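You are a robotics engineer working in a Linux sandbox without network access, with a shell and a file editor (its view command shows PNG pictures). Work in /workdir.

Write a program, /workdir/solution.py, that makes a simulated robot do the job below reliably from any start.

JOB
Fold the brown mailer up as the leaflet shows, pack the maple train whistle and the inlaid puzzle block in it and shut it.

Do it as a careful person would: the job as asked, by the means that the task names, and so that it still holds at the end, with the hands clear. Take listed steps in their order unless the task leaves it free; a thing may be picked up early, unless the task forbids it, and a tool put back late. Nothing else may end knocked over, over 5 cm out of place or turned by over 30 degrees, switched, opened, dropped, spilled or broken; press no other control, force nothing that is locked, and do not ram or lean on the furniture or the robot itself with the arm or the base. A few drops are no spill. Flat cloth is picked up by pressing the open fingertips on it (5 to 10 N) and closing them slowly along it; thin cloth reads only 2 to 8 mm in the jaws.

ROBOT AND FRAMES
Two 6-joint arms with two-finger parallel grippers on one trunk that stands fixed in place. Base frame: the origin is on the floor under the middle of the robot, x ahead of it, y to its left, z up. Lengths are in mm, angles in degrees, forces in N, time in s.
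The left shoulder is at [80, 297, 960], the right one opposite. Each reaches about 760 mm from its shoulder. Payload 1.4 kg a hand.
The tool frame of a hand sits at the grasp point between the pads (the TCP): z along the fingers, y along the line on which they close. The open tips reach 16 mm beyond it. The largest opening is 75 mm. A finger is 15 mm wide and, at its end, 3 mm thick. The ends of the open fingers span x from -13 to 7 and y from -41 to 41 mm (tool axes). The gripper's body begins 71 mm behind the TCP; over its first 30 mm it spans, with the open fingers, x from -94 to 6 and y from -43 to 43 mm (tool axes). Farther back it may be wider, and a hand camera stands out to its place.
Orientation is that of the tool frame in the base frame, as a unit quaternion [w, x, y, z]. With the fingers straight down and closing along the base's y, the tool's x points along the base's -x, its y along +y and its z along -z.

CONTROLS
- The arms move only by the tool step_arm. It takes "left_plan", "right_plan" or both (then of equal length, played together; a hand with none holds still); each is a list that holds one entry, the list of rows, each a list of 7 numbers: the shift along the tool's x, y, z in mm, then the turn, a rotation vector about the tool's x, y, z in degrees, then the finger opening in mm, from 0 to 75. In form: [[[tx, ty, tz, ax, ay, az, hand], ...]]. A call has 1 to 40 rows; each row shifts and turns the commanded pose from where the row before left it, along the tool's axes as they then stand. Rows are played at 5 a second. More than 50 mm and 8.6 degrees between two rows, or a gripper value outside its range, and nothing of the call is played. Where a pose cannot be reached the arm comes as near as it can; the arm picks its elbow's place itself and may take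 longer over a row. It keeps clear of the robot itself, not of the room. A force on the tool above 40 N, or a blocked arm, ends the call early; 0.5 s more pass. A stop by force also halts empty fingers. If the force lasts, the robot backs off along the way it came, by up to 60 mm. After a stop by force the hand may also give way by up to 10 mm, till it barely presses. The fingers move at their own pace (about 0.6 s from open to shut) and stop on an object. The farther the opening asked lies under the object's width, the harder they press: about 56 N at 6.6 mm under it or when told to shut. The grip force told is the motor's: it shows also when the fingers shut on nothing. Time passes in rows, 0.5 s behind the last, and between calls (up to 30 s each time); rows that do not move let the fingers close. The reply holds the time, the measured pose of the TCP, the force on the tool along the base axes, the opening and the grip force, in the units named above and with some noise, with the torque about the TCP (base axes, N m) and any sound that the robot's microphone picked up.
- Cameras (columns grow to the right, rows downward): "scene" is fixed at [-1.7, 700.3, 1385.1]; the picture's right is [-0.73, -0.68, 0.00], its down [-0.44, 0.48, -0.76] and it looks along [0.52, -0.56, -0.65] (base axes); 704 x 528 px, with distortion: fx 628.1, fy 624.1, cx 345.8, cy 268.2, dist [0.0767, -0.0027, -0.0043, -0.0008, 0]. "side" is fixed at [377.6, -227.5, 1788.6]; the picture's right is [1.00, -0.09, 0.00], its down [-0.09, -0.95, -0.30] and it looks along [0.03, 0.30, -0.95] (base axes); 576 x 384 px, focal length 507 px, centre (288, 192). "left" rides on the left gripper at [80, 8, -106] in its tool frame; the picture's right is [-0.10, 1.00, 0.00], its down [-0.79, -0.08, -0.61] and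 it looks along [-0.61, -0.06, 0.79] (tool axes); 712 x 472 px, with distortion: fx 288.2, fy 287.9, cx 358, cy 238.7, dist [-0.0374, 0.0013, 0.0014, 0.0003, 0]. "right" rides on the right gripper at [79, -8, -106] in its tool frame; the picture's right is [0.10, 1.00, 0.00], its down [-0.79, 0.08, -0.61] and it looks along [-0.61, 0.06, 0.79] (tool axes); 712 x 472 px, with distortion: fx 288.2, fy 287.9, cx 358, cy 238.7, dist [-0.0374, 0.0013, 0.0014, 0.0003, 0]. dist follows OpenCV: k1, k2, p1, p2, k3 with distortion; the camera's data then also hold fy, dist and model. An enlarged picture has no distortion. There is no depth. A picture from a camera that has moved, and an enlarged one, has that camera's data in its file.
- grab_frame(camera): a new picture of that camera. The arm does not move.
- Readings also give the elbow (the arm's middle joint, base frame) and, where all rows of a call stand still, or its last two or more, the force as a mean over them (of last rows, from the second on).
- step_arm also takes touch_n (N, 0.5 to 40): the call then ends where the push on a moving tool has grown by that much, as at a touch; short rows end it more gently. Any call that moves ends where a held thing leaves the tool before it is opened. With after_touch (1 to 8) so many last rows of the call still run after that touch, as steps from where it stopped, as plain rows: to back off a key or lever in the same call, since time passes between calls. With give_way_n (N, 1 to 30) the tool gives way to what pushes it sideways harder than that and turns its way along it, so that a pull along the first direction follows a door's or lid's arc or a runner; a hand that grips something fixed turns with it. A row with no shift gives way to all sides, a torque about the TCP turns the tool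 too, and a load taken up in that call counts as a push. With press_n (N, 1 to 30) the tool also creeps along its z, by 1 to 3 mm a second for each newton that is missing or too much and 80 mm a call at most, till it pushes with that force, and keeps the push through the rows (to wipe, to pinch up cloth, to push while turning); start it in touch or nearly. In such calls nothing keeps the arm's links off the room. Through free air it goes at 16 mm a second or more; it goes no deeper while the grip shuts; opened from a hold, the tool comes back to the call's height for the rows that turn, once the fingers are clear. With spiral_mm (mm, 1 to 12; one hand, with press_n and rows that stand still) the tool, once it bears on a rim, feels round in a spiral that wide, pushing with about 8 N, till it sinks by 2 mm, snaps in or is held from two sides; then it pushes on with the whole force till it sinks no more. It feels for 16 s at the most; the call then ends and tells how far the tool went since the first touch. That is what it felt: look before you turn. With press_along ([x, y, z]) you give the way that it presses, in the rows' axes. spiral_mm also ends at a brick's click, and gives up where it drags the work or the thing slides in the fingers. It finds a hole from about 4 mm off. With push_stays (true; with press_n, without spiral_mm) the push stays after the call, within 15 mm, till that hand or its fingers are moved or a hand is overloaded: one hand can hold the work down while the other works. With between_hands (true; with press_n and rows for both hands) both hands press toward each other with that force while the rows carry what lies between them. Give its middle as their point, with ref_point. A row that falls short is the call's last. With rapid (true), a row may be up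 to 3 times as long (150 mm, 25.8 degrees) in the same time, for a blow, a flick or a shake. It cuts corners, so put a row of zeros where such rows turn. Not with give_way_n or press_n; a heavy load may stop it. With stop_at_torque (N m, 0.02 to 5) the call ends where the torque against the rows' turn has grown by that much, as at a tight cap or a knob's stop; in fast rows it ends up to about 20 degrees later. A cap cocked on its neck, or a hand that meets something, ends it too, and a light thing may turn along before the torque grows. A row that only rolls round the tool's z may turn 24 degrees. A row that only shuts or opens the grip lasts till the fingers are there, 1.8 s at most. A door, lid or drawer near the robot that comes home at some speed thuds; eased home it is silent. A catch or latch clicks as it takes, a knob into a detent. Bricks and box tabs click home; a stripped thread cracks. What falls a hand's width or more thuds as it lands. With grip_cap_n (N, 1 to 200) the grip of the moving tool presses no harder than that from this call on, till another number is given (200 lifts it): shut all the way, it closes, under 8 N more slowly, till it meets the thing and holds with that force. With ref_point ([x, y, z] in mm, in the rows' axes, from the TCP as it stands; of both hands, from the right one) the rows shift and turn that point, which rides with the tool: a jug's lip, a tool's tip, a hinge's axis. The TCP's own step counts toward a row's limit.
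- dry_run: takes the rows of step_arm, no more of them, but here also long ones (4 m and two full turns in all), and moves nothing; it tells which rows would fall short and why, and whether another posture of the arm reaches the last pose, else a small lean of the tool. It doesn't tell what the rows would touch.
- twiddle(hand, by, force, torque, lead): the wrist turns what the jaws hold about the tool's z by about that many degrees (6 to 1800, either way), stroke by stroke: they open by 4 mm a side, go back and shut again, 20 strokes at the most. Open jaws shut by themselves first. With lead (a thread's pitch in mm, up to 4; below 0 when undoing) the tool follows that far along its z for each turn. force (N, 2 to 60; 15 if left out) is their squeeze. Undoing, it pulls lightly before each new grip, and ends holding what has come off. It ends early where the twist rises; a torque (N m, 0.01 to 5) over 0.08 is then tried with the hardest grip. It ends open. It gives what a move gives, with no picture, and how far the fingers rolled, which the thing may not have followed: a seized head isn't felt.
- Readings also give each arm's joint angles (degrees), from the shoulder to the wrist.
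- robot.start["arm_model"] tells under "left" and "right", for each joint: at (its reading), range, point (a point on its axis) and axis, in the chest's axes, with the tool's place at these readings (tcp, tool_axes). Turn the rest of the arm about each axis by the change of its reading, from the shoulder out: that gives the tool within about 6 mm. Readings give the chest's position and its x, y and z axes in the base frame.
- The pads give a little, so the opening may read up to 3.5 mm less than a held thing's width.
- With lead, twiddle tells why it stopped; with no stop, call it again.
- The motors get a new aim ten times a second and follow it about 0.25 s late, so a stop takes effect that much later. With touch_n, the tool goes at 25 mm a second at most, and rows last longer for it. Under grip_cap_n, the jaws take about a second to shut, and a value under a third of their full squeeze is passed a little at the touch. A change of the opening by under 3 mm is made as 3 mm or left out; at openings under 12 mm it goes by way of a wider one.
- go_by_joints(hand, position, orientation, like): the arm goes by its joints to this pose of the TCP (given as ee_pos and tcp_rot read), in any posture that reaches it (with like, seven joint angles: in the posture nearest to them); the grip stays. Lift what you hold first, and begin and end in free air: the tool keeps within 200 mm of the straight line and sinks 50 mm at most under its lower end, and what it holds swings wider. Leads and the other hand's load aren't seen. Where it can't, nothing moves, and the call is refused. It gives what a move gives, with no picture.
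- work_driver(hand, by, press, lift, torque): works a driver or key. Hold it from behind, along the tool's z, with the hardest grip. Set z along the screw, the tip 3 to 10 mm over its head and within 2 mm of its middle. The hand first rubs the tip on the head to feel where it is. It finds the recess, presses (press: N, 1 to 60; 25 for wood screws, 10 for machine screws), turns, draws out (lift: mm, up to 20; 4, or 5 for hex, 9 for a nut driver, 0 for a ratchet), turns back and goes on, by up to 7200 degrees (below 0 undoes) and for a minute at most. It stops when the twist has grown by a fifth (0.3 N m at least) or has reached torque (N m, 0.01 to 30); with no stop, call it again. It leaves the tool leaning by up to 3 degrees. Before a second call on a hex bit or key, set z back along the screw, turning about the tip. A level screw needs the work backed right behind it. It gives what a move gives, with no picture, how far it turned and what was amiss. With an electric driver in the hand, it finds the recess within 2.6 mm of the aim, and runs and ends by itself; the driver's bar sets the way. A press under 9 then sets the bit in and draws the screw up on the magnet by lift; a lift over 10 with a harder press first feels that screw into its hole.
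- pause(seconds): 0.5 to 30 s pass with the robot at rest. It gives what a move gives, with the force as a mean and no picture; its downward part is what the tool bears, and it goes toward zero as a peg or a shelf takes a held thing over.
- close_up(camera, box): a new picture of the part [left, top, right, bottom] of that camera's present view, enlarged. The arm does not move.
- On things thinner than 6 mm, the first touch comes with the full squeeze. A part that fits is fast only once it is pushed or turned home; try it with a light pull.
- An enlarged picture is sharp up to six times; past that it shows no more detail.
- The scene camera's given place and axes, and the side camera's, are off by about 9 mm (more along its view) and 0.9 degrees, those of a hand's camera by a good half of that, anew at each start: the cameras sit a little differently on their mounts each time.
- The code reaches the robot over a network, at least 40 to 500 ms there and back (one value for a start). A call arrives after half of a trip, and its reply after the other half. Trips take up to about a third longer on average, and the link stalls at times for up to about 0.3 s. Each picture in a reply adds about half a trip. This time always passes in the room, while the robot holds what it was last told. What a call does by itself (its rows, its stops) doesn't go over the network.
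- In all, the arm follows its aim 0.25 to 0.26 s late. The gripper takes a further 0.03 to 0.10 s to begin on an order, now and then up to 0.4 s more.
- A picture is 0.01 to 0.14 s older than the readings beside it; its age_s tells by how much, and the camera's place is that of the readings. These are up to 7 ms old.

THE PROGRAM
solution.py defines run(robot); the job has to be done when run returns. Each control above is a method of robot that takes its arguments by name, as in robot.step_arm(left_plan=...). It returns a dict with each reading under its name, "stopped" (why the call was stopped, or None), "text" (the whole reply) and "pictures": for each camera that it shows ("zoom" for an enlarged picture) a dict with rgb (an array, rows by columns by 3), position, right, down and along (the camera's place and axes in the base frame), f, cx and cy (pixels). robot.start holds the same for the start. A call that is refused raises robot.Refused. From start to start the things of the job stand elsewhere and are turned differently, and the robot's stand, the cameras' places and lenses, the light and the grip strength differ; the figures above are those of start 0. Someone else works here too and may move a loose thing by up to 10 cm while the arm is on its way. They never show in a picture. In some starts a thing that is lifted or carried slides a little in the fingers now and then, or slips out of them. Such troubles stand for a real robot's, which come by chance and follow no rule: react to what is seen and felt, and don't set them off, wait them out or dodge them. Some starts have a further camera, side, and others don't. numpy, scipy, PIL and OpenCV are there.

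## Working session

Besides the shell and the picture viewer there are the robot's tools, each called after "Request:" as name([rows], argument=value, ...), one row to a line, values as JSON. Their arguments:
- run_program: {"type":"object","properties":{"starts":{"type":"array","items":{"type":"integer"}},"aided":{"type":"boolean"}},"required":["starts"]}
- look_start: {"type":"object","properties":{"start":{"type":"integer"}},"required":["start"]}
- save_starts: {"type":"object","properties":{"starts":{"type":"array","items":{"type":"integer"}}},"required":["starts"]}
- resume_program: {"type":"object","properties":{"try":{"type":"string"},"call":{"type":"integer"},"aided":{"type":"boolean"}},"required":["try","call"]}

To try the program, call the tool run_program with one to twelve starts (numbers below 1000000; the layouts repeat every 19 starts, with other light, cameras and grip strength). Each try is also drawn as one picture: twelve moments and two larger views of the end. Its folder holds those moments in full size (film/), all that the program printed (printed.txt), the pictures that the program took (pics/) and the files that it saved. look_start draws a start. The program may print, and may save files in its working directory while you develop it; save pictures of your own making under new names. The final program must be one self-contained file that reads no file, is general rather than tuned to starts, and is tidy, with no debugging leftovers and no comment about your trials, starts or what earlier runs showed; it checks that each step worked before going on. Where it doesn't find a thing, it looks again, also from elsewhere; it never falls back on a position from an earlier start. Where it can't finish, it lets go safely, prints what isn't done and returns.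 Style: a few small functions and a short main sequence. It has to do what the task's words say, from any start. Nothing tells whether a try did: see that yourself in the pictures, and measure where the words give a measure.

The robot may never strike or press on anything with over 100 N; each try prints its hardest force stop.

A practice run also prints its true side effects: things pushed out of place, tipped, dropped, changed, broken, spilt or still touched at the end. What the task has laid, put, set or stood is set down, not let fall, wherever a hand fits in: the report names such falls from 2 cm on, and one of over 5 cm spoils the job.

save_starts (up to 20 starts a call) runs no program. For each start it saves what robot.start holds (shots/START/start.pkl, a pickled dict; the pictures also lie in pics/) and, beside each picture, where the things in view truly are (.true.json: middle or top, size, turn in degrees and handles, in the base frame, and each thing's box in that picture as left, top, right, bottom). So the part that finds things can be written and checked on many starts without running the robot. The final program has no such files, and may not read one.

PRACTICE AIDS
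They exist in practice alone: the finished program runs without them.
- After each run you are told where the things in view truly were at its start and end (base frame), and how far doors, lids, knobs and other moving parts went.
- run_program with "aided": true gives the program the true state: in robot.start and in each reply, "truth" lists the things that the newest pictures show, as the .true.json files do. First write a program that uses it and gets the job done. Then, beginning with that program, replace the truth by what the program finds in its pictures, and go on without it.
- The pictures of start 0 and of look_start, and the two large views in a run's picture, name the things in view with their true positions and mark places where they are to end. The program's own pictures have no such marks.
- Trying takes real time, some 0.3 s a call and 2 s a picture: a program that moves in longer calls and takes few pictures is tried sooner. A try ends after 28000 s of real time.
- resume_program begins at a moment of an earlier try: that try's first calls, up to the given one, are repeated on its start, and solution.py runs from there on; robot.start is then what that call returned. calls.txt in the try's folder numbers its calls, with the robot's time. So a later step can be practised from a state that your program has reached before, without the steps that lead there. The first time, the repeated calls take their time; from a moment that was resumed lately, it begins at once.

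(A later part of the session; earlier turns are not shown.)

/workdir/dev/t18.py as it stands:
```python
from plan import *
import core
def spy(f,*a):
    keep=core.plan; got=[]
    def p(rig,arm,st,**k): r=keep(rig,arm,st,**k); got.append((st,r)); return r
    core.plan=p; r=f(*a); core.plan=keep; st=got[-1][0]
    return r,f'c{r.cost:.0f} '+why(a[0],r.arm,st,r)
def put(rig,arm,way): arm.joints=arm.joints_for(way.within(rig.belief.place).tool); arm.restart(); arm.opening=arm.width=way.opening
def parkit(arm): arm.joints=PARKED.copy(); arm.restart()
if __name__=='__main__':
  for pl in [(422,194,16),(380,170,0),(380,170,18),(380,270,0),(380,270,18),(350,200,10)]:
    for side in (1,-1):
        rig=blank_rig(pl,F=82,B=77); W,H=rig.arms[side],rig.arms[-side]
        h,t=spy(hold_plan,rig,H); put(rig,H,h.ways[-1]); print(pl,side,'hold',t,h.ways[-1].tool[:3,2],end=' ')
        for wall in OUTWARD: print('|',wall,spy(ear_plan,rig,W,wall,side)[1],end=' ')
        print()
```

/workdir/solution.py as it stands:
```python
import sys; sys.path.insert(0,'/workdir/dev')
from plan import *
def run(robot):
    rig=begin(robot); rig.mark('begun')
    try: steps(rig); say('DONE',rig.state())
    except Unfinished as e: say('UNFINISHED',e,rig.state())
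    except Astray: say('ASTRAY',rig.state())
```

```bash
cd /workdir; cat src/g_walls.py src/h_sides.py
```

```text
# ---------------------------------------------------------------- lifting flat panels, moving the blank, raising walls

OUTWARD = {"front": -1, "back": 1}
EAR_LENGTH = 55.3


def ear_of(wall, side):
    return f"{HAND[side]} {wall} ear"


def springs_back_to(angle):
    """Where a crease comes to rest after it has been folded this far."""
    return 0.57 * angle - 6.6


def pry_plan(rig, arm, name, along, width):
    """With one fingertip in a flat panel's crease and one at its edge, the hand leans over and takes the edge along."""
    panel = PANELS[name]
    crease = panel_pose(panel.parent, rig.belief.angles) @ pose(panel.hinge * (1, 1, 0) + along * X,
                                                                axes_from(Z, np.cross(panel.axis, Z)))
    flat = [other for other in PANELS if panel_pose(other, rig.belief.angles)[2, 2] > 0.94]
    heading, pitch = grid((90, -90), range(45, 130, 5))

    def stage(lean, height, opening, push=0):
        rotation = turn(Y, lean) @ aim(heading, pitch)
        ways = touch((10, 0, height), rotation, opening, np.sign(rotation[:, 0, 1]), (0, 0, -push)).within(crease)
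        return Stage(ways, {}, ("table", name, *flat), ((pitch - 90) / 40) ** 2, np.arange(len(pitch)))

    span = width + 10
    return plan(rig, arm, [stage(-3.5, 15, 75), stage(-3.5, 3, 75, 12), stage(-3.5, 3, span, 12), stage(-1.5, 3, span, 12),
                           stage(12, 3, width, 12), stage(52, 3, width - 3, 12), stage(52, 15, 75), stage(20, 60, 75)])


def pry(rig, found):
    arm, (_, down, closed, levelled, begun, leaning, loose, clear) = found.arm, approach(rig, found)
    log("pry", arm.name, np.round(found.spares), round(found.cost, 1))
    rig.move({arm: [replace(down, push=(0, 0, 0)), down]}, pace=6, rest=2)
    shutting = [closed] * 2 + [closed.toward(levelled, share) for share in np.linspace(0, 1, 10)]
    rig.move({arm: [replace(way, opening=0) for way in shutting]}, grip_cap_n=6)
    rig.st("caught", arm)
    leans = [levelled.toward(begun, 0.4), levelled.toward(begun, 0.7), begun, leaning]
    rig.move({arm: [replace(way, opening=0) for way in leans]}, pace=12)
    rig.st("leant", arm)
    rig.move({arm: [replace(leaning, opening=75, push=(0, 0, -3)), loose, clear]}, grip_cap_n=200)


def ear_stages(rig, wall, side, folds):
    """Stages that pinch an ear's corner and then carry its wall through some angles, the ear bending as suits the arm."""
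    ear, angles = ear_of(wall, side), rig.belief.angles
    slant, flip, bend = grid(range(30, 111, 10), (1, -1), range(-40, 81, 5))
    corner = np.column_stack([OUTWARD[wall] * (59 + np.interp(slant, (0, 45, 90), (48, 40, 27))),
                              side * (95 + np.interp(slant, (0, 45, 90), (20, 35, 47))), np.full(len(slant), BOARD / 2)])
    fingers = -between(OUTWARD[wall] * X, side * Y, slant)
    grasps, families = pose(corner, axes_from(fingers, flip[:, None] * np.cross(Z, fingers))), slant * flip
    now, first = panel_pose(ear, angles) @ grasps, panel_pose(ear, {wall: folds[0], ear: bend}) @ grasps
    around = pose(apply(now, -7 * Z) - apply(first, -7 * Z)) @ first
    lower_tip = apply(around, FINGERTIP)[:, 2] - 17 * abs(around[:, 2, 1])
    around = pose(np.clip(7 - lower_tip, 0, 9)[:, None] * around[:, :3, 1] * np.sign(around[:, 2:3, 1])) @ around
    askew = 0.004 * ((bend - angles[ear]) ** 2 + (folds[0] - angles[wall]) ** 2)
    stages = [Stage(Way(pose(-35 * now[:, :3, 2]) @ around, 32), {}, (ear,), askew, families),
              Stage(Way(around, 32), {}, (ear,), askew, families)]
    for fold in folds:
        least, most = np.interp(fold, (0, 90, 145), (-10, -25, -40)), np.interp(fold, (90, 120, 145), (80, 10, -10))
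        stages.append(Stage(Way(panel_pose(ear, {wall: fold, ear: bend}) @ grasps, 0), {wall: fold}, (ear,),
                            1e3 * ((bend < least) | (bend > most)), families))
    return stages


def wall_plans(rig, wall):
    """Ways to fold a wall farther by one of its ears, with the angles that they pass; the best first."""
    angles, found = rig.belief.angles, []
    for side in HAND:
        if angles[wall] + angles[ear_of(wall, side)] > 18:
            for head_start in (0, 15, 30) if angles[wall] > 12 else (0,):
                folds = np.r_[angles[wall] + head_start:146:14, 153]
                stages = ear_stages(rig, wall, side, folds)
                found += [(plan(rig, arm, stages, limit=25), folds) for arm in rig.arms.values()]
    found = [(each, folds[:len(each.ways) - 2]) for each, folds in found if len(each.ways) > 3]
    return sorted(found, key=lambda item: item[0].cost - item[1][-1])


def fold_by_ear(rig, wall, found, folds):
    arm, ways, rest = found.arm, pinch(rig, found), springs_back_to(folds[-1])
    rig.move({arm: [replace(way, push=(0, 0, -3)) for way in ways[1:]]}, pace=12)
    rig.st(f"fold {folds[-1]:.0f}", arm)
    rig.call("pause", seconds=25)
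    rig.move({arm: [replace(way, push=(0, 0, -1.5)) for way, fold in zip(ways, folds) if fold > rest + 22][::-1] or ways[-1:]},
             pace=12)
    let_go(rig, arm, ways[abs(folds - rest - 8).argmin()])
    rig.belief.expect({wall: rest + 5, **{ear_of(wall, side): 10 for side in HAND}})


def prospect(rig, wall, passes):
    """Where a wall would rest after so many of the best folds, less what they cost."""
    found = wall_plans(rig, wall)[:passes]
    if not found:
        return min(rig.belief[wall], 80)
    best, folds = found[0]
    with rig.belief.supposing({wall: max(rig.belief[wall], springs_back_to(folds[-1]) + 5)}):
        return prospect(rig, wall, passes - 1) - best.cost / 3


def lift_ear(rig, wall):
    """Pry up that ear of a flat wall by which the wall will fold farthest."""
    def worth(side):
        with rig.belief.supposing({ear_of(wall, side): 26}):
            return prospect(rig, wall, 2 if wall == "back" else 1)

    choices = [(pry_plan(rig, arm, ear_of(wall, side), OUTWARD[wall] * 83, EAR_LENGTH), side, merit)
               for side, merit in zip(HAND, map(worth, HAND)) for arm in rig.arms.values()]
    log("choices", [(each.arm.name, side, round(merit), round(each.cost)) for each, side, merit in choices])
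    found, side, _ = max(choices, key=lambda choice: choice[2] - choice[0].cost)
    pry(rig, found)
    rig.belief.expect({ear_of(wall, side): 24})


def raise_wall(rig, wall):
    """One step toward having a wall stand: lift an ear of it, or fold it by a lifted one."""
    if found := wall_plans(rig, wall):
        fold_by_ear(rig, wall, *found[0])
    else:
        lift_ear(rig, wall)


def raise_walls(rig):
    insist(rig, "the back wall does not stand", lambda: rig.belief["back"] > 72, raise_wall, "back", tries=9)
    move_to(rig, 425, 190, np.copysign(20, rig.belief["place"][2]))
    insist(rig, "the front wall does not stand", lambda: rig.belief["front"] > 55, raise_wall, "front", tries=9)
# ---------------------------------------------------------------- ears and side walls

# Points on the edges of the shut fingers.
STYLUS = np.array([(x, y * np.interp(z, (-60, -13, 0, 16), (26, 7, 4.5, 2.3)), z) for z in range(16, -70, -4)
                   for x in np.linspace(np.interp(z, (-52, -40, 16), (-90, -58, -4)), 8, 4) for y in (-1, 1)])


def hold_plan(rig, arm):
    """Pinch the front wall from above, near the arm's own end and leaning away from the other."""
    lean, flip, along = grid(range(-10, 56, 5), (1, -1), (40, 50, 60))
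    grasps = grasps_at(-105, arm.side * along, -between(-X, arm.side * Y, lean), flip)
    body = apply(panel_pose("front", {"front": 90}) @ grasps, BODY_BALLS[:, :3])
    crowding = np.exp(-(arm.side * body[..., 1] - BODY_BALLS[:, 3]).min(1) / 25)
    return grip_plan(rig, arm, "front", grasps, [{"front": 87}], crowding)


def take_hold(rig, arm):
    if rig.other(arm).holds:
        let_go(rig, rig.other(arm))
        park(rig, rig.other(arm))
        raise Astray
    held, = pinch(rig, hold_plan(rig, arm))
    rig.move({arm: [replace(held, push=(0, 0, -4))]})
    rig.belief.expect({"front": 87}, 4)


def hold(rig, arm):
    insist(rig, "the front wall cannot be held", lambda: arm.holds, take_hold, arm)


def set_ear(rig, arm, wall):
    """Pinch a folded ear from above and bring it, and its wall, square."""
    ear = ear_of(wall, arm.side)
    slant, flip = grid(range(0, 61, 5), (1, -1))
    grasps = grasps_at(OUTWARD[wall] * 99, arm.side * 130, -between(OUTWARD[wall] * X, arm.side * Y, slant), flip)
    _, beyond, square = pinch(rig, grip_plan(rig, arm, ear, grasps, [{}, {wall: 92, ear: 90}, {wall: 86, ear: 90}]))
    rig.move({arm: [beyond]}, pace=6, rest=8)
    rig.st("beyond", arm)
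    rig.move({arm: [square]}, pace=3)
    let_go(rig, arm)
    rig.belief.expect({wall: 84, ear: 90}, 4)


def stylus_stage(name, angles, spot, outward, tilts, slants, back=0, push=1.5):
    """The shut fingers' tip on the underside of a panel, at a spot of the flat blank.

    The hand is tilted off the panel's face, and slanted from a direction along it toward the panel's far edge."""
    tilt, slant, roll = grid(tilts, slants, range(-180, 180, 15))
    far = np.cross(PANELS[name].axis, Z)
    fingers = -between(between(outward, -far, slant), -Z, tilt)
    rotation = axes_from(fingers, Z) @ turn(Z, roll)
    points = vec(*spot, 0) + (STYLUS - FINGERTIP) @ rotation.swapaxes(1, 2)
    proud = np.where(outside_by(name, points) < 0, points[..., 2], 0).max(1)
    ways = touch(vec(*spot, 0) - proud[:, None] * Z - back * fingers, rotation, push=push * Z)
    return Stage(ways.within(panel_pose(name, angles)), angles, (name,), (proud / 10) ** 2)


def ear_plan(rig, arm, wall):
    ear, angles = ear_of(wall, arm.side), rig.belief.angles

    def stage(bend, **more):
        return stylus_stage(ear, {**angles, ear: bend}, (OUTWARD[wall] * 87, arm.side * 133), OUTWARD[wall] * X,
                            (-30, -15, 0, 15, 30, 45), (-20, 0, 20, 35, 50), **more)

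    start = angles[ear] - 18
    return plan(rig, arm, [stage(start, back=55, push=0), stage(start, push=0),
                           *map(stage, np.linspace(start + 25, 152, 7)), stage(75, push=0), stage(70, back=55, push=0)])


def fold_ear(rig, arm, wall):
    hold(rig, rig.other(arm))
    found = ear_plan(rig, arm, wall)
    log("ear", np.round(found.spares), found.cost)
    _, *ways, loose, clear = approach(rig, found)
    rig.move({arm: ways}, pace=12)
    rig.call("pause", seconds=20)
    rig.st("swept", arm)
    rig.move({arm: [*ways[-2:-4:-1], loose, clear]}, pace=15)
    rig.belief.expect({ear_of(wall, arm.side): 86})


def fold_ears(rig):
    for arm in (rig.right, rig.left):
        for wall in OUTWARD:
            ear = ear_of(wall, arm.side)
            insist(rig, f"the {ear} does not stay in", lambda: rig.belief[ear] > 72, fold_ear, arm, wall)


def flap_of(side):
    return [f"{HAND[side]} {part}" for part in ("outer", "rim", "inner")]


def side_plan(rig, arm):
    """The shut fingers lift a side flap and bend it over; opening, they then roll it down round the ears."""
    side, (pitch, along) = arm.side, grid(range(45, 91, 5), range(-35, 11, 5))

    def stage(y, z, lean, opening, folds, press=0):
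        tips = np.column_stack([along, 0 * along + side * y, 0 * along + z])
        ways = touch(tips, turn(X, -side * lean) @ aim(0, pitch), opening, -side, (0, 0, -press))
        touching = ("table", "floor", *flap_of(side), ear_of("front", side), ear_of("back", side))
        return Stage(ways, dict(zip(flap_of(side), folds)), touching, (along / 40) ** 2 + ((pitch - 90) / 80) ** 2)

    stages = [stage(y, z, 50, 0, (0, 0, 0)) for y, z in ((255, 30), (238, 13), (208, 13))]
    for rise in (25, 45, 65, 85):
        stages.append(stage(*(vec(98, 0) + 104 * vec(*cos_sin(rise))), np.interp(rise, (25, 85), (50, 28)), 0, (rise, 0, 0)))
    for dip in (-60, -35, -10, 15, 35, 52, 66):
        y, z = vec(92, 63) - np.interp(dip, (-10, 66), (42, 59)) * vec(*cos_sin(dip))
        lean = np.interp(dip, (0, 60), (25, 0))
        stages.append(stage(y, z, lean, (102 - y) / cos_sin(lean)[0], (90, 45 + dip / 2, 45 + dip / 2), 2 * (dip > -20)))
    return plan(rig, arm, [*stages, stage(94, 8, 0, 0, (90, 90, 90)), stage(80, 10, 0, 28, (90, 90, 90)),
                           stage(80, 85, 0, 28, (90, 90, 90))])


def latch(rig, arm, shut):
    """With the rolled-down wall squeezed between the fingers, lean the hand inward till the tabs click into their slots."""
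    centre, rig.heard = apply(shut.tool, FINGERTIP) * (1, 0, 0) + (0, arm.side * 94.5, 10), ""

    def way(lean, press):
        return touch(centre, turn(X, arm.side * lean) @ shut.tool[:3, :3], push=(0, 0, -press)).within(rig.belief.place)

    room = Room(rig, arm, touching=("table", *PANELS))
    for lean, press in ((0, 8), (4, 10), (8, 12), (12, 14), (16, 16), (20, 16), (24, 16)):
        log("latch room", round(room.spare(way(lean, press))))
        if "click" in rig.heard or room.spare(way(lean, press)) < 0 or not rig.move({arm: [way(lean, press)]}, 6, 3, again=0):
            break
        rig.st(f"lean {lean}", arm)
    rig.move({arm: [way(0, 4)]}, pace=6)
    return "click" in rig.heard


def fold_side(rig, arm):
    """Tip the mailer so that the fingers get under a side flap, then roll the flap up, over and down."""
    side, holder = arm.side, rig.other(arm)
    hold(rig, holder)
    if rig.belief["back"] < 83 or abs(rig.belief[ear_of("back", side)] - 90) > 5:
        set_ear(rig, arm, "back")
    found, held = side_plan(rig, arm), holder.way
    log("side", np.round(found.spares), found.cost)
    ways = approach(rig, found)
    pivot = rig.belief.place @ pose((0, -side * (100 if rig.belief[flap_of(-side)[0]] > 60 else 150), 0))
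    rig.move({holder: [replace(held.within(pivot @ pose(rotation=turn(X, side * 7.5)) @ inverse(pivot)), push=(0, 0, 0))]}, pace=4)
    rig.move({arm: ways[1:3]}, pace=10)
    rig.st("under", arm)
    rig.move({arm: [ways[3]], holder: [held]}, pace=6)
    rig.move({arm: ways[4:10]}, pace=10)
    rig.st("over", arm)
    rig.move({arm: ways[10:-2]}, pace=6, rest=4)
    rig.st("shut", arm, holder)
    rig.belief.expect({**dict(zip(flap_of(side), (90, 78, 102))), "front": 88, "back": 88}, 7)
    rig.mark(f"squeezed {arm.name}")
    latch(rig, arm, found.ways[-3])
    rig.move({arm: ways[-2:]}, pace=10)
    rig.st("out", arm)


def rim_plan(rig, arm):
    """Both fingertips press on the rim of a side wall, which drives its tabs home."""
    heading, pitch, tilt = grid((90, -90), (80, 85, 90, 95, 100), range(0, 21, 5))
    rotation = turn(Y, -tilt) @ aim(heading, pitch)

    def stage(height, press):
        ways = touch(vec(0, arm.side * 93.5, height) + 3 * rotation[:, :, 0], rotation, 50, 0, (0, 0, -press))
        touching = (*flap_of(arm.side), *(ear_of(wall, arm.side) for wall in OUTWARD))
        return Stage(ways, {}, touching, ((pitch - 90) / 10) ** 2 + (tilt / 5) ** 2, np.arange(len(tilt)))

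    return plan(rig, arm, [stage(85, 0), stage(64, 0), *(stage(63, press) for press in (5, 10, 15, 21, 12, 0)), stage(90, 0)])


def press_rim(rig, arm):
    found = rim_plan(rig, arm)
    log("rim", np.round(found.spares), found.cost)
    _, *ways = approach(rig, found)
    for way in ways:
        rig.move({arm: [way]}, pace=6, rest=3)
        rig.st("rim", arm)
    rig.belief.expect(dict.fromkeys(flap_of(arm.side), 90), 7)


def fold_sides(rig):
    for arm in (rig.left, rig.right):
        outer, rim, inner = flap_of(arm.side)
        insist(rig, f"the {arm.name} side wall does not stay folded",
               lambda: rig.belief[outer] > 82 and rig.belief[rim] + rig.belief[inner] > 170, fold_side, arm, tries=1)
        rig.mark(f"side {arm.name}")
    let_go(rig, rig.left)
    survey(rig)
    move_to(rig, 380, 65, -30)
    rig.mark("turned")
    for arm in rig.arms.values():
        insist(rig, f"the tabs of the {arm.name} side wall are not home", lambda: rig.belief[f"{arm.name} rim"] > 84, press_rim, arm)
```

```bash
cd /workdir; cat src/i_pack.py src/j_lid.py src/m_main.py; cat dev/harness.py
```

```text
# ---------------------------------------------------------------- packing

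@dataclass
class Item:
    name: str
    size: np.ndarray
    spot: float            # where it goes, along the mailer's x
    pose: np.ndarray = None


def make_items():
    return [Item("whistle", vec(110, 32, 17), 31), Item("puzzle block", vec(75, 48, 17), -17)]


def pack_plan(rig, arm, item):
    """Take an item across its width and lay it along a wall of the mailer, leaning away from that wall."""
    lying, width = inverse(rig.belief.place) @ item.pose, item.size[1]

    def stage(centre, heading, leans, favoured, up, opening, touching):
        pitch, flip, lean, tip = grid(range(60, 121, 10), (0, 180), leans, (-10, -5, 0, 5, 10))
        grasps = touch((0, 0, 4.5 - item.size[2] / 2), aim(0, pitch)).tool @ pose(3 * X)
        rise = up + width / 2 * abs(cos_sin(lean)[1]) + (opening < width + 10) * item.size[0] / 2 * abs(cos_sin(tip)[1])
        tools = pose(centre + np.outer(rise, Z), turn(Z, heading) @ turn(X, lean) @ turn(Y, tip) @ turn(Z, flip)) @ grasps
        costs = ((lean - favoured) / 6) ** 2 + ((pitch - 90) / 30) ** 2 + (tip / 7) ** 2 + 1e3 * (opening > width + 10) * abs(tip)
        return Stage(Way(tools, opening), {}, touching, costs, pitch)

    heading, away = to_twist(lying)[5], -np.sign(item.spot)
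    taking = [stage(lying[:3, 3], heading, range(-15, 16, 3), 0, up, width + 22, ("tray", "table")) for up in (55, 0)]
    laying = [stage(vec(item.spot, arm.side * (60 - item.size[0] / 2), BOARD + item.size[2] / 2), 90, away * np.arange(2, 26, 2),
                    away * 11, up, width + 5, ("table", "floor")) for up in (80, 0)]
    return plan(rig, arm, taking + laying)


def pick_up(rig, arm, item, above, around):
    """Grip an item as it is seen to lie from just above it, and lift it."""
    grasp = inverse(item.pose) @ around.tool
    travel(rig, arm, above)
    rig.settle(arm)
    rig.spot(arm, item)
    around = replace(around, tool=item.pose @ grasp)
    rig.move({arm: [around.shifted(35 * Z)]}, pace=10)
    rig.settle(arm)
    rig.move({arm: [around]}, pace=8, rest=2)
    rig.move({arm: [replace(around, opening=0)]}, rest=5, grip_cap_n=200)
    rig.st("grip", arm)
    if abs(arm.width - item.size[1] + 1) > 4:
        rig.move({arm: [around, above]}, pace=10)
        raise Astray
    rig.move({arm: [replace(around.shifted(30 * Z), opening=0)]}, pace=10)
    arm.load = np.array([(*apply(inverse(grasp), (x * item.size[0], 0, 0)), 20) for x in (-0.4, -0.2, 0.2, 0.4)])


def lay_down(rig, arm, item, above, laid):
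    travel(rig, arm, replace(above, opening=0))
    arm.load = arm.load[:0]
    if not arm.holds:
        raise Astray
    rig.settle(arm)
    rig.glance(arm)
    rig.move({arm: [replace(laid.shifted(up * Z), opening=0) for up in (55, 10, 0)]}, pace=8, rest=3)
    rig.st("laid", arm)
    rig.move({arm: [laid]}, rest=4)
    rig.move({arm: [laid.shifted(-25 * laid.tool[:3, 2]), above]}, pace=8)
    item.pose = rig.belief.place @ pose((item.spot, 0, BOARD + item.size[2] / 2), turn(Z, 90))
    rig.picture(arm.name)


def pack(rig, item):
    found = min((pack_plan(rig, arm, item) for arm in rig.arms.values()), key=lambda each: each.cost)
    log("pack", found.arm.name, np.round(found.spares), found.cost)
    ways = [way.within(rig.belief.place) for way in found.ways]
    pick_up(rig, found.arm, item, *ways[:2])
    lay_down(rig, found.arm, item, *ways[2:])


def is_packed(rig, item):
    return (abs(apply(inverse(rig.belief.place), item.pose[:3, 3])) < (50, 80, 45)).all()
# ---------------------------------------------------------------- the lid

TUCKED = 116.0          # here the tuck meets the wings; folded no farther, it springs back against the front wall


def crease_frame(name, angles):
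    """A frame on a panel's crease that rides with its parent: x toward the unfolded panel, z the way that it folds."""
    panel = PANELS[name]
    return panel_pose(panel.parent, angles) @ pose(panel.hinge, axes_from(Z, np.cross(Z, panel.axis)))


def bend_plan(rig, arm, name, farthest):
    """Pinch a flap of the lid and bend it over."""
    slant, flip = grid(range(10, 81, 10), (1, -1))
    outward, along = (X, arm.side * Y) if name == "tuck" else (arm.side * Y, X)
    spot = vec(268, arm.side * 66) if name == "tuck" else vec(198, arm.side * 123)
    grasps = grasps_at(*spot, -between(outward, along, slant), flip)
    return grip_plan(rig, arm, name, grasps, [{name: fold} for fold in np.linspace(rig.belief[name], farthest, 7)])


def bend(rig, arm, name, farthest):
    ways = pinch(rig, bend_plan(rig, arm, name, farthest))
    rig.move({arm: ways[1:]}, pace=12)
    rig.st("bend", arm, rig.other(arm))
    rig.call("pause", seconds=25)
    rig.move({arm: ways[-2:-4:-1]}, pace=12)
    let_go(rig, arm)
    rig.belief.expect({name: springs_back_to(farthest) + 7})


def rolling_stages(rig, name, tilt, flip, along, radius, moment, farthest):
    """One fingertip bends a flap of the lid on over, while the other comes round behind the lid."""
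    fingers = -between(X, Y, tilt)
    rotation, crease = axes_from(fingers, flip[:, None] * np.cross(Z, fingers)), crease_frame(name, rig.belief.angles)
    start = rig.belief[name]

    def stage(fold, opening, back=0, press=0):
        outward = between(-Z, X, fold)
        tips = radius * between(X, Z, fold) + 2 * outward + np.outer(along, Y) - back * fingers
        ways = touch(tips, rotation, opening, flip, -press * outward).within(crease)
        touching = (name, "lid") if fold > 100 else (name,)
        return Stage(ways, {name: np.clip(fold, start, 175)}, touching, (tilt / 60) ** 2, np.arange(len(tilt)))

    def span(fold):
        return radius * cos_sin(max(fold, 90))[1] + np.interp(fold, (90, 150, 175), (12, 6, -2))

    bending = [stage(fold, span(fold), 0, moment / radius * (fold < 150)) for fold in np.linspace(start + 10, farthest, 7)]
    return [stage(start - 25, 32, 45), stage(start - 25, 32), *bending]


def roll(rig, arm, ways):
    """Go through the waypoints that roll a flap over, with the other hand braced against them."""
    holder = rig.other(arm)
    held = holder.way
    for way in ways:
        braced = replace(held, push=-way.push, at=apply(inverse(held.tool) @ way.tool, FINGERTIP))
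        rig.move({arm: [way], holder: [braced]}, pace=10)
    rig.st("roll", arm, holder)


def flatten_plan(rig, arm):
    tilt, flip, along = grid(range(-40, 41, 10), (1, -1), -arm.side * vec(178, 190))
    return plan(rig, arm, rolling_stages(rig, f"{arm.name} wing", tilt, flip, along, 32, 110, 176))


def flatten(rig, arm):
    """Fold a wing flat onto the lid and keep both squeezed."""
    found = flatten_plan(rig, arm)
    log("flatten", np.round(found.spares), found.cost)
    roll(rig, arm, approach(rig, found)[1:])
    rig.call("pause", seconds=25)
    rig.belief.expect({f"{arm.name} wing": 172}, 3)


def unroll(rig, arm):
    """Open the fingers that squeeze a wing, so that it springs back clear of them."""
    held = Way(arm.tool, 0)
    inward = np.sign(held.tool[:3, 1] @ (rig.belief.place @ panel_pose("lid", rig.belief.angles))[:3, 2]) * held.tool[:3, 1]
    for opening, shift in ((25, 3), (50, 14), (75, 26)):
        rig.move({arm: [replace(held.shifted(shift * inward), opening=opening)]}, pace=6, rest=2)
    rig.move({arm: [arm.way.shifted(-back * held.tool[:3, 2]) for back in (35, 70)]}, pace=8)
    rig.belief.expect({f"{arm.name} wing": 104})
    rig.st("unrolled", arm)


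def back_up(rig, arm):
    """Set the shut fingers behind the back wall, so that the mailer cannot slide away from the other hand."""
    def stage(back):
        return stylus_stage("back", rig.belief.angles, (84, arm.side * 15), arm.side * Y, (10, 20, 30, 40), (25, 35, 45, 55), back, 0)

    found = plan(rig, arm, [stage(50), stage(0)])
    log("back up", np.round(found.spares), found.cost)
    near, there = (way.within(rig.belief.place) for way in found.ways)
    travel(rig, arm, near)
    rig.settle(arm)
    rig.move({arm: [there]}, pace=8)
    return near


def close_plan(rig, arm):
    """The fingers roll the tuck over and ride on its corner with the lid, till it is inside the front wall."""
    tilt, flip, along = grid(range(-30, 31, 10), (1, -1), (-25, 0, 25))

    def stage(lid, lag, opening, tip, finger, press, prop=0, up=0):
        fingers = -between(X, Y, tilt) @ turn(Y, lag).T
        rotation = axes_from(fingers, flip[:, None] * np.cross(turn(Y, lag) @ Z, fingers))
        angles = {**rig.belief.angles, "lid": lid, "tuck": 100}
        ways = touch(tip + np.outer(along, Y), rotation, opening, finger * flip, (-prop, 0, press))
        ways = ways.within(pose(up * Z) @ crease_frame("tuck", angles))
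        return Stage(ways, angles, ("tuck", "lid"), (along / 40) ** 2, np.arange(len(tilt)))

    on_tuck, on_lid = 38 * between(X, Z, TUCKED) + 2 * between(-Z, X, TUCKED), vec(-36, 0, -1.5)
    lids = np.linspace(rig.belief["lid"], 70, 8)
    riding = [stage(lid, lag, 36.5 / cos_sin(lag)[0] - 2, on_tuck, 1, 2, np.interp(lid, (0, 60), (4, 3)))
              for lid, lag in zip(lids, np.interp(lids, (0, 30, 70), (0, 22, 42)))]
    return plan(rig, arm, [*rolling_stages(rig, "tuck", tilt, flip, along, 38, 210, TUCKED), *riding,
                           stage(72, 66, 50, on_lid, -1, 2), stage(78, 78, 50, on_lid, -1, 3),
                           stage(90, 90, 50, on_lid, -1, 12), stage(90, 90, 50, on_lid, -1, 0, up=60)])


def close_lid(rig, arm):
    found, holder = close_plan(rig, arm), rig.other(arm)
    log("close", np.round(found.spares), found.cost)
    ways = approach(rig, found)
    roll(rig, arm, ways[1:9])
    rig.move({arm: [replace(arm.way, opening=0)]}, rest=6, grip_cap_n=7)
    ways[9:17] = [replace(way, opening=0) for way in ways[9:17]]
    rig.move({arm: [ways[9]], holder: [replace(holder.way, push=(0, 0, 0))]}, pace=8)
    rig.st("vee", arm, holder)
    unroll(rig, holder)
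    away = back_up(rig, holder)
    for way in ways[10:]:
        rig.move({arm: [way]}, pace=8, rest=2)
        rig.st("close", arm, holder)
    rig.move({holder: [away]}, pace=15)
    rig.belief.expect({"lid": 90, "tuck": 90}, 5)


def shut_lid(rig):
    first, second = rig.right, rig.left
    pinch(rig, clamp_plan(rig, first))
    survey(rig)
    bend(rig, second, f"{second.name} wing", 120)
    survey(rig)
    flatten(rig, second)
    let_go(rig, first)
    survey(rig)
    bend(rig, first, f"{first.name} wing", 120)
    survey(rig)
    bend(rig, first, "tuck", 82)
    survey(rig)
    flatten(rig, first)
    unroll(rig, second)
    survey(rig)
    rig.mark("wings")
    close_lid(rig, second)
    survey(rig)
# ---------------------------------------------------------------- the job

def steps(rig):
    raise_walls(rig)
    rig.mark("walls")
    move_to(rig, 385, 195, 0)
    fold_ears(rig)
    rig.mark("ears")
    fold_sides(rig)
    rig.mark("open")
    for item in rig.items:
        insist(rig, f"the {item.name} is not in the mailer", lambda: is_packed(rig, item), pack, item)
    rig.mark("packed")
    move_to(rig, 383, 65, 0)
    rig.mark("placed")
    shut_lid(rig)
"""dev harness round the core: logging, truth, marks for resume"""
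import traceback,sys,os,re,pickle,copy,builtins,glob,time
sys.path.insert(0,'/workdir/dev')
import core
from core import *
import model, geo
np.set_printoptions(precision=1,suppress=True,linewidth=190)
def log(*a):
    with open('log.txt','a') as f: builtins.print(*a,file=f)
core.log=log
def say(*a): log(*a); builtins.print(*a)
TRUE={'front wall':'front','back wall':'back','lid':'lid','tuck flap':'tuck'}
SHORT={'front':'F','back':'B','lid':'lid','tuck':'tuck'}
for s,k in (('left','L'),('right','R')):
    for a,b_,c in (('outer wall','outer','O'),('wall top','rim','T'),('inner wall','inner','I'),('front ear','front ear','f'),('back ear','back ear','b'),('lid wing','wing','W')):
        TRUE[f'{s} {a}']=f'{s} {b_}'; SHORT[f'{s} {b_}']=k+c
class Dev(Rig):
    watch=0; touching=(); tray=pose((486,-243,TABLE),turn(Z,-85))
    def __init__(s,robot):
        super().__init__(robot); s.n=0; s.truth={}; s.marks={}; s.note(robot.start); s.t=0; s.keep=[]
    def note(s,r):
        for t in r.get('truth',[]) or []: s.truth[t['name'].replace('brown mailer ','')]=t
    def call(s,control,**k):
        s.n+=1
        if s.robot is None:
            grips=any(fr.name in('pinch','flatten','pack') for fr in traceback.extract_stack()) and not any(fr.name=='travel' for fr in traceback.extract_stack())
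            for a in s.arms.values():
                a.joints=a.goal; a.reading=linkage(a.side,a.goal)[2]
                if a.opening or f'{a.name}_plan' in k and (a.width>2 or grips): a.width=a.opening or 2*grips
            fr=sys._getframe()
            while fr and fr.f_code.co_name not in('pick_up','lay_down'): fr=fr.f_back
            if fr and fr.f_locals['arm'].opening==0: fr.f_locals['arm'].width=fr.f_locals['item'].size[1]-1
            return {'stopped':None,'text':''}
        r=super().call(control,**k)
        if r.get('stopped')=='refused': log('REFUSED',s.n,r['text']); s.n-=1; return r
        s.note(r); s.t=r.get('time',s.t)
        if control not in('grab_frame','close_up'):
            for l in r['text'].split('\n'):
                if l.strip() and not re.match(r'(time|stops so far|left_|right_|chest|(left|right) joints allow)',l): log('   >>',s.n,l[:260])
        return r
    def look(s,camera):
        if s.robot is not None: return super().look(camera)
    def picture(s,camera):
        if s.robot is None: return
        p=super().picture(camera)
        os.makedirs('obs',exist_ok=True)
        data={k:v for k,v in p.data.items() if k!='rgb'}
        pickle.dump(dict(n=s.n,camera=camera,why=sys._getframe(1).f_code.co_name,data=data,reading={a.side:a.reading for a in s.arms.values()},width={a.side:a.width for a in s.arms.values()},belief=copy.deepcopy(s.belief),truth=copy.deepcopy(s.truth)),open(f'obs/{s.n:03d}.pkl','wb'))
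        return p
    def move(s,paths,*a,**k):
        worst=(99,); cur={arm:arm.way for arm in s.arms.values()}; low=(99,)
        for leg in range(max(map(len,paths.values()))):
            nxt={arm:(paths[arm][min(leg,len(paths[arm])-1)] if arm in paths else cur[arm]) for arm in cur}
            for arm in paths:
                q=arm.joints_for(nxt[arm].tool); low=min(low,(round(joint_margin(q)),leg,arm.name,q.round().tolist()))
            if np.linalg.norm(nxt[s.left].tool[:3,3]-nxt[s.right].tool[:3,3])<330 and (leg%2==0 or leg==max(map(len,paths.values()))-1):
                worst=min(worst,(round(model.arm_gap(nxt[s.left].tool,nxt[s.left].opening,nxt[s.right].tool,nxt[s.right].opening)),leg))
            cur=nxt
        for arm in paths:
            g=min(model.body_gap(arm.name,w.tool) for w in paths[arm][::2]+paths[arm][-1:])
            if g<5: log('!! platform',s.n+1,arm.name,round(g))
        for arm in paths:
            if s.watch:
                g=s.gaps(arm,paths[arm][-1],s.watch); g={k:v for k,v in g.items() if k not in s.touching}
                if g: log('!! near',s.n+1,arm.name,g)
        if worst[0]<8: log('!! hands gap',s.n+1,worst)
        if low[0]<0: log('!! reach',s.n+1,low)
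        return super().move(paths,*a,**k)
    def settle(s,*arms,**k):
        super().settle(*arms,**k)
        if s.robot is not None:
            for a in arms:
                with open('trim.txt','a') as f: builtins.print(a.side,*a.goal.round(2),*(a.command-a.joints).round(2),*a.heading.round(2),file=f)
    def true_angles(s): return {TRUE[k]:t['now'] for k,t in s.truth.items() if k in TRUE}
    def true_place(s):
        m=s.truth['brown mailer']; return vec(*m['centre'][:2],wrapped(m['yaw']+90,180))
    def state(s):
        if 'brown mailer' not in s.truth: return ''
        a=s.true_angles(); m=s.truth['brown mailer']
        box=[k for k in HINGES if k not in('lid','tuck') and 'wing' not in k]
        if all(abs(a.get(k,0)-90)<5 for k in box): a={k:v for k,v in a.items() if k not in box}
        for side in HAND.values():
            mine=[k for k in box if k.startswith(side)]
            if all(abs(a.get(k,0)-90)<5 for k in mine): a={k:v for k,v in a.items() if k not in mine}
        return ' '.join(f'{SHORT[k]}={a[k]:.0f}' for k in HINGES if abs(a.get(k,0))>2.5)+f" | {s.true_place()} z{m['centre'][2]:.0f} t{m.get('tilt')}"
    def tip(s,arm,finger=0): return apply(inverse(s.belief.place)@arm.tool,FINGERTIP+finger*(arm.width/2+1)*Y)
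    def st(s,tag,*arms,finger=0):
        log(f'[{s.n}] {tag}',*[f'{a.name[0]}{s.tip(a,finger)} F{(s.belief.place[:3,:3].T@a.force).round().astype(int)} w{a.width:.0f}/{getattr(a,"squeeze",0):.0f}' for a in arms],s.state())
    def mark(s,name):
        s.marks[name]=pickle.dumps({k:v for k,v in s.__dict__.items() if k not in('robot','marks')})
        pickle.dump(s.marks,open('marks.pkl','wb')); log('MARK',name,s.n,f't={s.t:.0f}',s.state(),time.strftime('%H:%M'))
    def sync(s,doubt=0.05):
        "take the angles and the place's change from the truth"
        for k,v in s.true_angles().items(): s.belief.reset(k,v,doubt)
        s.belief.mean[s.belief.slots['place']]=s.true_place()+s.gauge
    def sync_items(s):
        for it,n in zip(s.items,('maple train whistle','inlaid puzzle block')):
            t=s.truth.get(n)
            if t: it.pose=pose(vec(*t['centre'])+(*s.gauge[:2],0),turn(Z,t['yaw']))
    def study(s,pictures):
        if s.robot is None:
            for k in HINGES: s.belief.reset(k,s.belief[k],.05)
            return
        s.picture('scene'); s.sync(); s.sync_items(); log(f'[{s.n}] t={s.t:.0f} seen',s.state(),*[apply(inverse(s.belief.place),it.pose[:3,3]) for it in s.items if is_packed(s,it)])
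    def glance(s,arm):
        if s.robot is None: return
        s.picture(arm.name); before=s.belief['place'].copy(); s.sync()
        if (abs(before-s.belief['place'])>(15,15,6)).any(): log('!! MOVED',before,s.belief['place']); raise Astray
    def spot(s,arm,item):
        if s.robot is None: return
        s.picture(arm.name); before=item.pose; s.sync_items(); d=to_twist(inverse(before)@item.pose)
        if np.linalg.norm(d[:2])>15 or abs(d[5])>10: log('!! ITEM MOVED',d); raise Astray
    def set_gauge(s): s.gauge=s.belief['place']-s.true_place(); log('gauge',s.gauge)
    def gaps(s,arm,way=None,lim=8):
        M=arm.tool if way is None else way.tool
        return model.box_gaps(M,arm.width if way is None else way.opening,{SHORT[k]:v for k,v in s.belief.angles.items()},s.belief.place,arm.name,lim)
def resume(robot,run,name):
    marks=pickle.load(open(glob.glob(f'/workdir/runs/{run}*')[0]+'/marks.pkl','rb'))
    s=Dev.__new__(Dev); s.__dict__.update(pickle.loads(marks[name])); s.robot=robot; s.marks={name:marks[name]}; s.far_end=getattr(s,'far_end',710)
    for a in s.arms.values() if robot else ():
        before=a.reading; a.read(robot.start) if 'left_ee_pos' in robot.start else None
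        if abs(before-a.reading).max()>1: say('RESUME MISMATCH',a.name,before[:3,3],a.reading[:3,3])
    return s
def begin(robot):
    rig=Dev(robot); rig.belief.reset('place',rig.true_place(),(1,1,.3))
    rig.far_end=apply(rig.belief.place,[(286,70,0),(286,-70,0)])[:,0].max()+10
    for arm in rig.arms.values(): park(rig,arm)
    for arm in (rig.left,rig.right):
        calibrate(rig,arm); park(rig,arm); log(arm.name,rig.belief[arm.name],rig.belief.doubt(arm.name))
    rig.set_gauge()
    rig.picture('scene')
    for t,h in (((430,-200,TABLE),10),((430,-200,TABLE),40)):
        travel(rig,rig.right,viewpoint(vec(*t),380,aim(h,85 if h==10 else 70))); rig.picture('right')
    park(rig,rig.right)
    rig.sync_items(); a,b=(it.pose for it in rig.items); rig.tray=on_table((*(a+b)[:2,3]/2,to_twist(a)[5]-3))
    return rig
```

```bash
cd /workdir; ls runs | tail -15; grep -n -A22 "MARK squeezed right" runs/061_start19/log.txt | cut -c1-260 | head -50; cat dev/t33.py; cat dev/plan.py; grep -l dry_run runs/*/calls.txt | head -3
```

```text
060_start17
060_start5
060_start9
061_start19
061_start20
061_start21
061_start22
061_start23
061_start24
061_start25
061_start26
061_start27
061_start29
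061_start34
061_start37
128:MARK squeezed right 352 t=1294 F=87 B=88 LO=90 LT=76 LI=103 Lf=90 Lb=90 RO=90 RT=70 RI=110 Rf=90 Rb=90 | [391. 205.   0.] z742 t0 03:17
129-latch room 26
130-[353] lean 0 r[ -0.5 -92.5  15.9] F[3 3 9] w8/55 F=87 B=88 LO=90 LT=76 LI=103 Lf=90 Lb=90 RO=90 RT=70 RI=110 Rf=90 Rb=90 | [392. 205.   0.] z742 t0
131-latch room 13
132-[354] lean 4 r[ -2.2 -91.6  14.8] F[-1 -4 11] w9/56 F=87 B=88 LO=90 LT=76 LI=103 Lf=90 Lb=90 RO=90 RT=72 RI=108 Rf=90 Rb=90 | [392. 205.   0.] z741 t0
133-latch room 0
134-   >> 355 right hand out of reach, approached as far as the arm can: row 1 (row 1: the arm would meet the other arm; short by 4.0 mm and 2.0 degrees)
135-[357] out r[ -17.8 -110.8   32.4] F[-3 -1 -3] w29/0 F=88 B=88 LO=90 LT=76 LI=103 Lf=90 Lb=90 RO=90 RT=70 RI=107 Rf=90 Rb=90 | [387. 195.  -2.] z745 t2
136-resync right [ 0.1  0.4 -0.4  0.3  0.   0.2]
137-[363] t=1326 seen F=88 B=88 LO=90 LT=76 LI=103 Lf=90 Lb=90 RO=90 RT=70 RI=64 Rf=89 Rb=87 | [388. 198.  -2.] z743 t1
138-UNFINISHED the right side wall does not stay folded F=88 B=88 LO=90 LT=76 LI=103 Lf=90 Lb=90 RO=90 RT=70 RI=64 Rf=89 Rb=87 | [388. 198.  -2.] z743 t1
from t18 import *
def best(rig,wall,side,arm,hs):
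    folds=np.r_[rig.belief[wall]+hs:146:14,153]; st=ear_stages(rig,wall,side,folds); p=plan(rig,arm,st,limit=25)
    n=len(p.ways)-2
    if n<2: return 0,'-'
    fam=st[0].families[p.picks[0]]
    bends=grid(range(30,111,10),(1,-1),range(-40,81,5))[2]
    return folds[n-1],f'f{folds[n-1]:.0f} c{p.cost:.0f} s{fam} b{bends[p.picks[1]]}..{bends[p.picks[-1]]} m{min(p.spares):.0f}'
if __name__=='__main__':
 for pl in eval(sys.argv[1]):
    rig=blank_rig(pl,Lb=27); rig.tray=pose((0,-900,0)); f,t=best(rig,'back',1,rig.left,0); out=[t]
    rig.belief.reset('back',springs_back_to(f),.1); rig.belief.reset('left back ear',28,.1)
    for hs in (0,15): out.append(best(rig,'back',1,rig.left,hs)[1])
    print(pl,*out,sep=' | ',flush=True)
"""offline feasibility helpers"""
import sys; sys.path.insert(0,'/workdir/dev')
from harness import *
LAY=[(315,253,-24),(330,99,-13),(371,273,8),(468,237,37),(332,276,16),(389,175,-37),(397,57,-13),(264,111,3),(329,240,22),(409,166,8),(467,205,32),(356,51,-6),(367,205,-21),(299,222,-5),(303,160,7),(418,30,4),(325,108,4),(472,242,-39),(276,164,26)]
def PL(x,y,h): return pose((x,y,TABLE),turn(Z,h))
FLAT={k:0. for k in HINGES}
E0=np.zeros(15)
def margin(side,tool): return joint_margin(readings_for(side,tool,E0))
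_c={}
def cloud(g):
    g=round(g)
    if g not in _c:
        P=model.gripper_parts(g); _c[g]=(np.vstack([P['f+'][::3],P['f-'][::3]]),np.vstack([P[k][::2] for k in model.BODY]))
    return _c[g]
def dist(name,M,pts):
    L=apply(inverse(M),pts); d2=outside_by(name,L); dz=abs(L[:,2]-1.5)-1.5
    return np.where((d2<0)&(dz<0),np.maximum(d2,dz),np.hypot(np.maximum(d2,0),np.maximum(dz,0))).min()
def gaps(tool,g,ang,touching=()):
    "tool in box frame"
    f,b=(apply(tool,c) for c in cloud(g)); al=np.vstack([f,b]); out={'table':al[:,2].min()}
    for k,M in panel_poses(np.eye(4),ang).items(): out[k]=dist(k,M,b if k in touching else al)
    return out
def worst(d): k=min(d,key=d.get); return round(d[k]),SHORT.get(k,k)
def platform(tool):
    body=apply(tool,[(8,0,16),(100,0,-120),(-44,0,-190)]+[(x,y,-80) for x in(-94,6) for y in(-64,64)])
    return np.maximum(body[:,0]-160,body[:,2]-872).min()
def grasp(sx,side,r,d,phi,flip):
    c,s=cos_sin(phi)
    return pose((sx*(59+r),side*(95+d),1.5),axes_from(-vec(sx*c,side*s,0),flip*vec(sx*s,-side*c,0)))
class FakeRobot:
    start=pickle.load(open('/workdir/shots/9/start.pkl','rb'))
def blank_rig(place=(400,180,0),**angles):
    rig=Dev(FakeRobot); rig.robot=None; rig.far_end=2000; rig.belief.reset('place',place,.1); rig.gauge=np.zeros(3)
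    rig.tray=pose((486,-243,TABLE),turn(Z,-85))
    for a in rig.arms.values():
        a.joints=PARKED.copy(); a.restart(); a.unsure=False
    for k,v in angles.items(): rig.belief.reset({v:k for k,v in SHORT.items()}[k],v,.1)
    return rig
def why(rig,arm,stages,p):
    out=[]
    for st,w in zip(stages,p.ways):
        pl=rig.belief.place if st.place is None else st.place; r=Room(rig,arm,pl,st.angles,st.touching); w=w.within(pl); s=r.spare(w)
        q=arm.joints_for(w.tool); m=np.minimum(q-JOINT_LOW,JOINT_HIGH-q); d={**r.last,f'j{m.argmin()+1}':m.min()-5,'plat':ease(arm,w)-4.99}; k=min(d,key=d.get)
        out.append(f'{s:.0f}{SHORT.get(k,k)[:4]}')
    return ' '.join(out)
runs/003_start0/calls.txt
runs/013_start16/calls.txt
```

```bash
cd /workdir/dev; cat t18.py; cat ed.py; cat build.py; grep -n -B2 -A8 "dry_run" ../runs/013_start16/calls.txt | head -20; grep -rh -i "would\b" ../runs/0[0-1]*/printed.txt | cut -c1-250 | sort | uniq | head -12
```

```text
from plan import *
import core
def spy(f,*a):
    keep=core.plan; got=[]
    def p(rig,arm,st,**k): r=keep(rig,arm,st,**k); got.append((st,r)); return r
    core.plan=p; r=f(*a); core.plan=keep; st=got[-1][0]
    return r,f'c{r.cost:.0f} '+why(a[0],r.arm,st,r)
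def put(rig,arm,way): arm.joints=arm.joints_for(way.within(rig.belief.place).tool); arm.restart(); arm.opening=arm.width=way.opening
def parkit(arm): arm.joints=PARKED.copy(); arm.restart()
if __name__=='__main__':
  for pl in [(422,194,16),(380,170,0),(380,170,18),(380,270,0),(380,270,18),(350,200,10)]:
    for side in (1,-1):
        rig=blank_rig(pl,F=82,B=77); W,H=rig.arms[side],rig.arms[-side]
        h,t=spy(hold_plan,rig,H); put(rig,H,h.ways[-1]); print(pl,side,'hold',t,h.ways[-1].tool[:3,2],end=' ')
        for wall in OUTWARD: print('|',wall,spy(ear_plan,rig,W,wall,side)[1],end=' ')
        print()
import os; os.chdir('/workdir')
def sub(f,a,b,n=1):
    f=find(f); t=open(f).read(); assert t.count(a)>=1,(f,a); open(f,'w').write(t.replace(a,b) if n==0 else t.replace(a,b,n))
def cut(f,a,b,new=''):
    f=find(f); t=open(f).read(); i=t.index(a); j=t.index(b,i) if b else len(t); open(f,'w').write(t[:i]+new+t[j:])
def find(f):
    import glob
    return f if '/' in f else glob.glob(f'src/{f}_*.py')[0]
"""concatenate src/*.py into dev/core.py (and, with 'final', solution.py)"""
import glob,sys
def build():
    text='\n\n'.join(open(f).read() for f in sorted(glob.glob('/workdir/src/[a-z]_*.py')))
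    open('/workdir/dev/core.py','w').write(text); return text
if __name__=='__main__':
    t=build()
    if 'final' in sys.argv: open('/workdir/solution.py','w').write(t)
    print(t.count('\n'),'lines')
8-8 4.5 s close_up
9-9 4.7 s close_up
10:10 4.8 s dry_run
11:11 4.9 s dry_run
12:12 5.0 s dry_run
13:13 5.1 s dry_run
14:14 5.2 s dry_run
15:15 5.3 s dry_run
16:16 5.4 s dry_run
17:17 5.5 s dry_run
18:18 5.6 s dry_run
19:19 5.7 s dry_run
20:20 5.8 s dry_run
21:21 5.9 s dry_run
22:22 6.0 s dry_run
23:23 6.2 s dry_run
24:24 6.2 s dry_run
25:25 6.3 s dry_run
26:26 6.4 s dry_run
27:27 6.5 s dry_run
left 100 60 0 (310, "the arm would meet the robot's body")
left 100 90 0 (160, "the arm would meet the robot's body")
left 100 90 90 (220, "the arm would meet the robot's body")
left 300 60 0 (310, "the arm would meet the robot's body")
left 300 75 -90 (240, "the arm would meet the robot's body")
left 300 90 -90 (220, "the arm would meet the robot's body")
left 300 90 0 (200, "the arm would meet the robot's body")
left 300 90 90 (220, "the arm would meet the robot's body")
left hand would fall short: row 1 (row 1: joint 4 at its end (1 is at the shoulder); short by 322.0 mm and 0.0 degrees; no clear posture reaches the last pose from here)
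left hand would fall short: row 1 (row 1: joint 4 at its end (1 is at the shoulder); short by 60.0 mm and 48.0 degrees; no clear posture reaches the last pose from here)
right -100 60 0 (310, "the arm would meet the robot's body")
right -100 90 -90 (220, "the arm would meet the robot's body")
```

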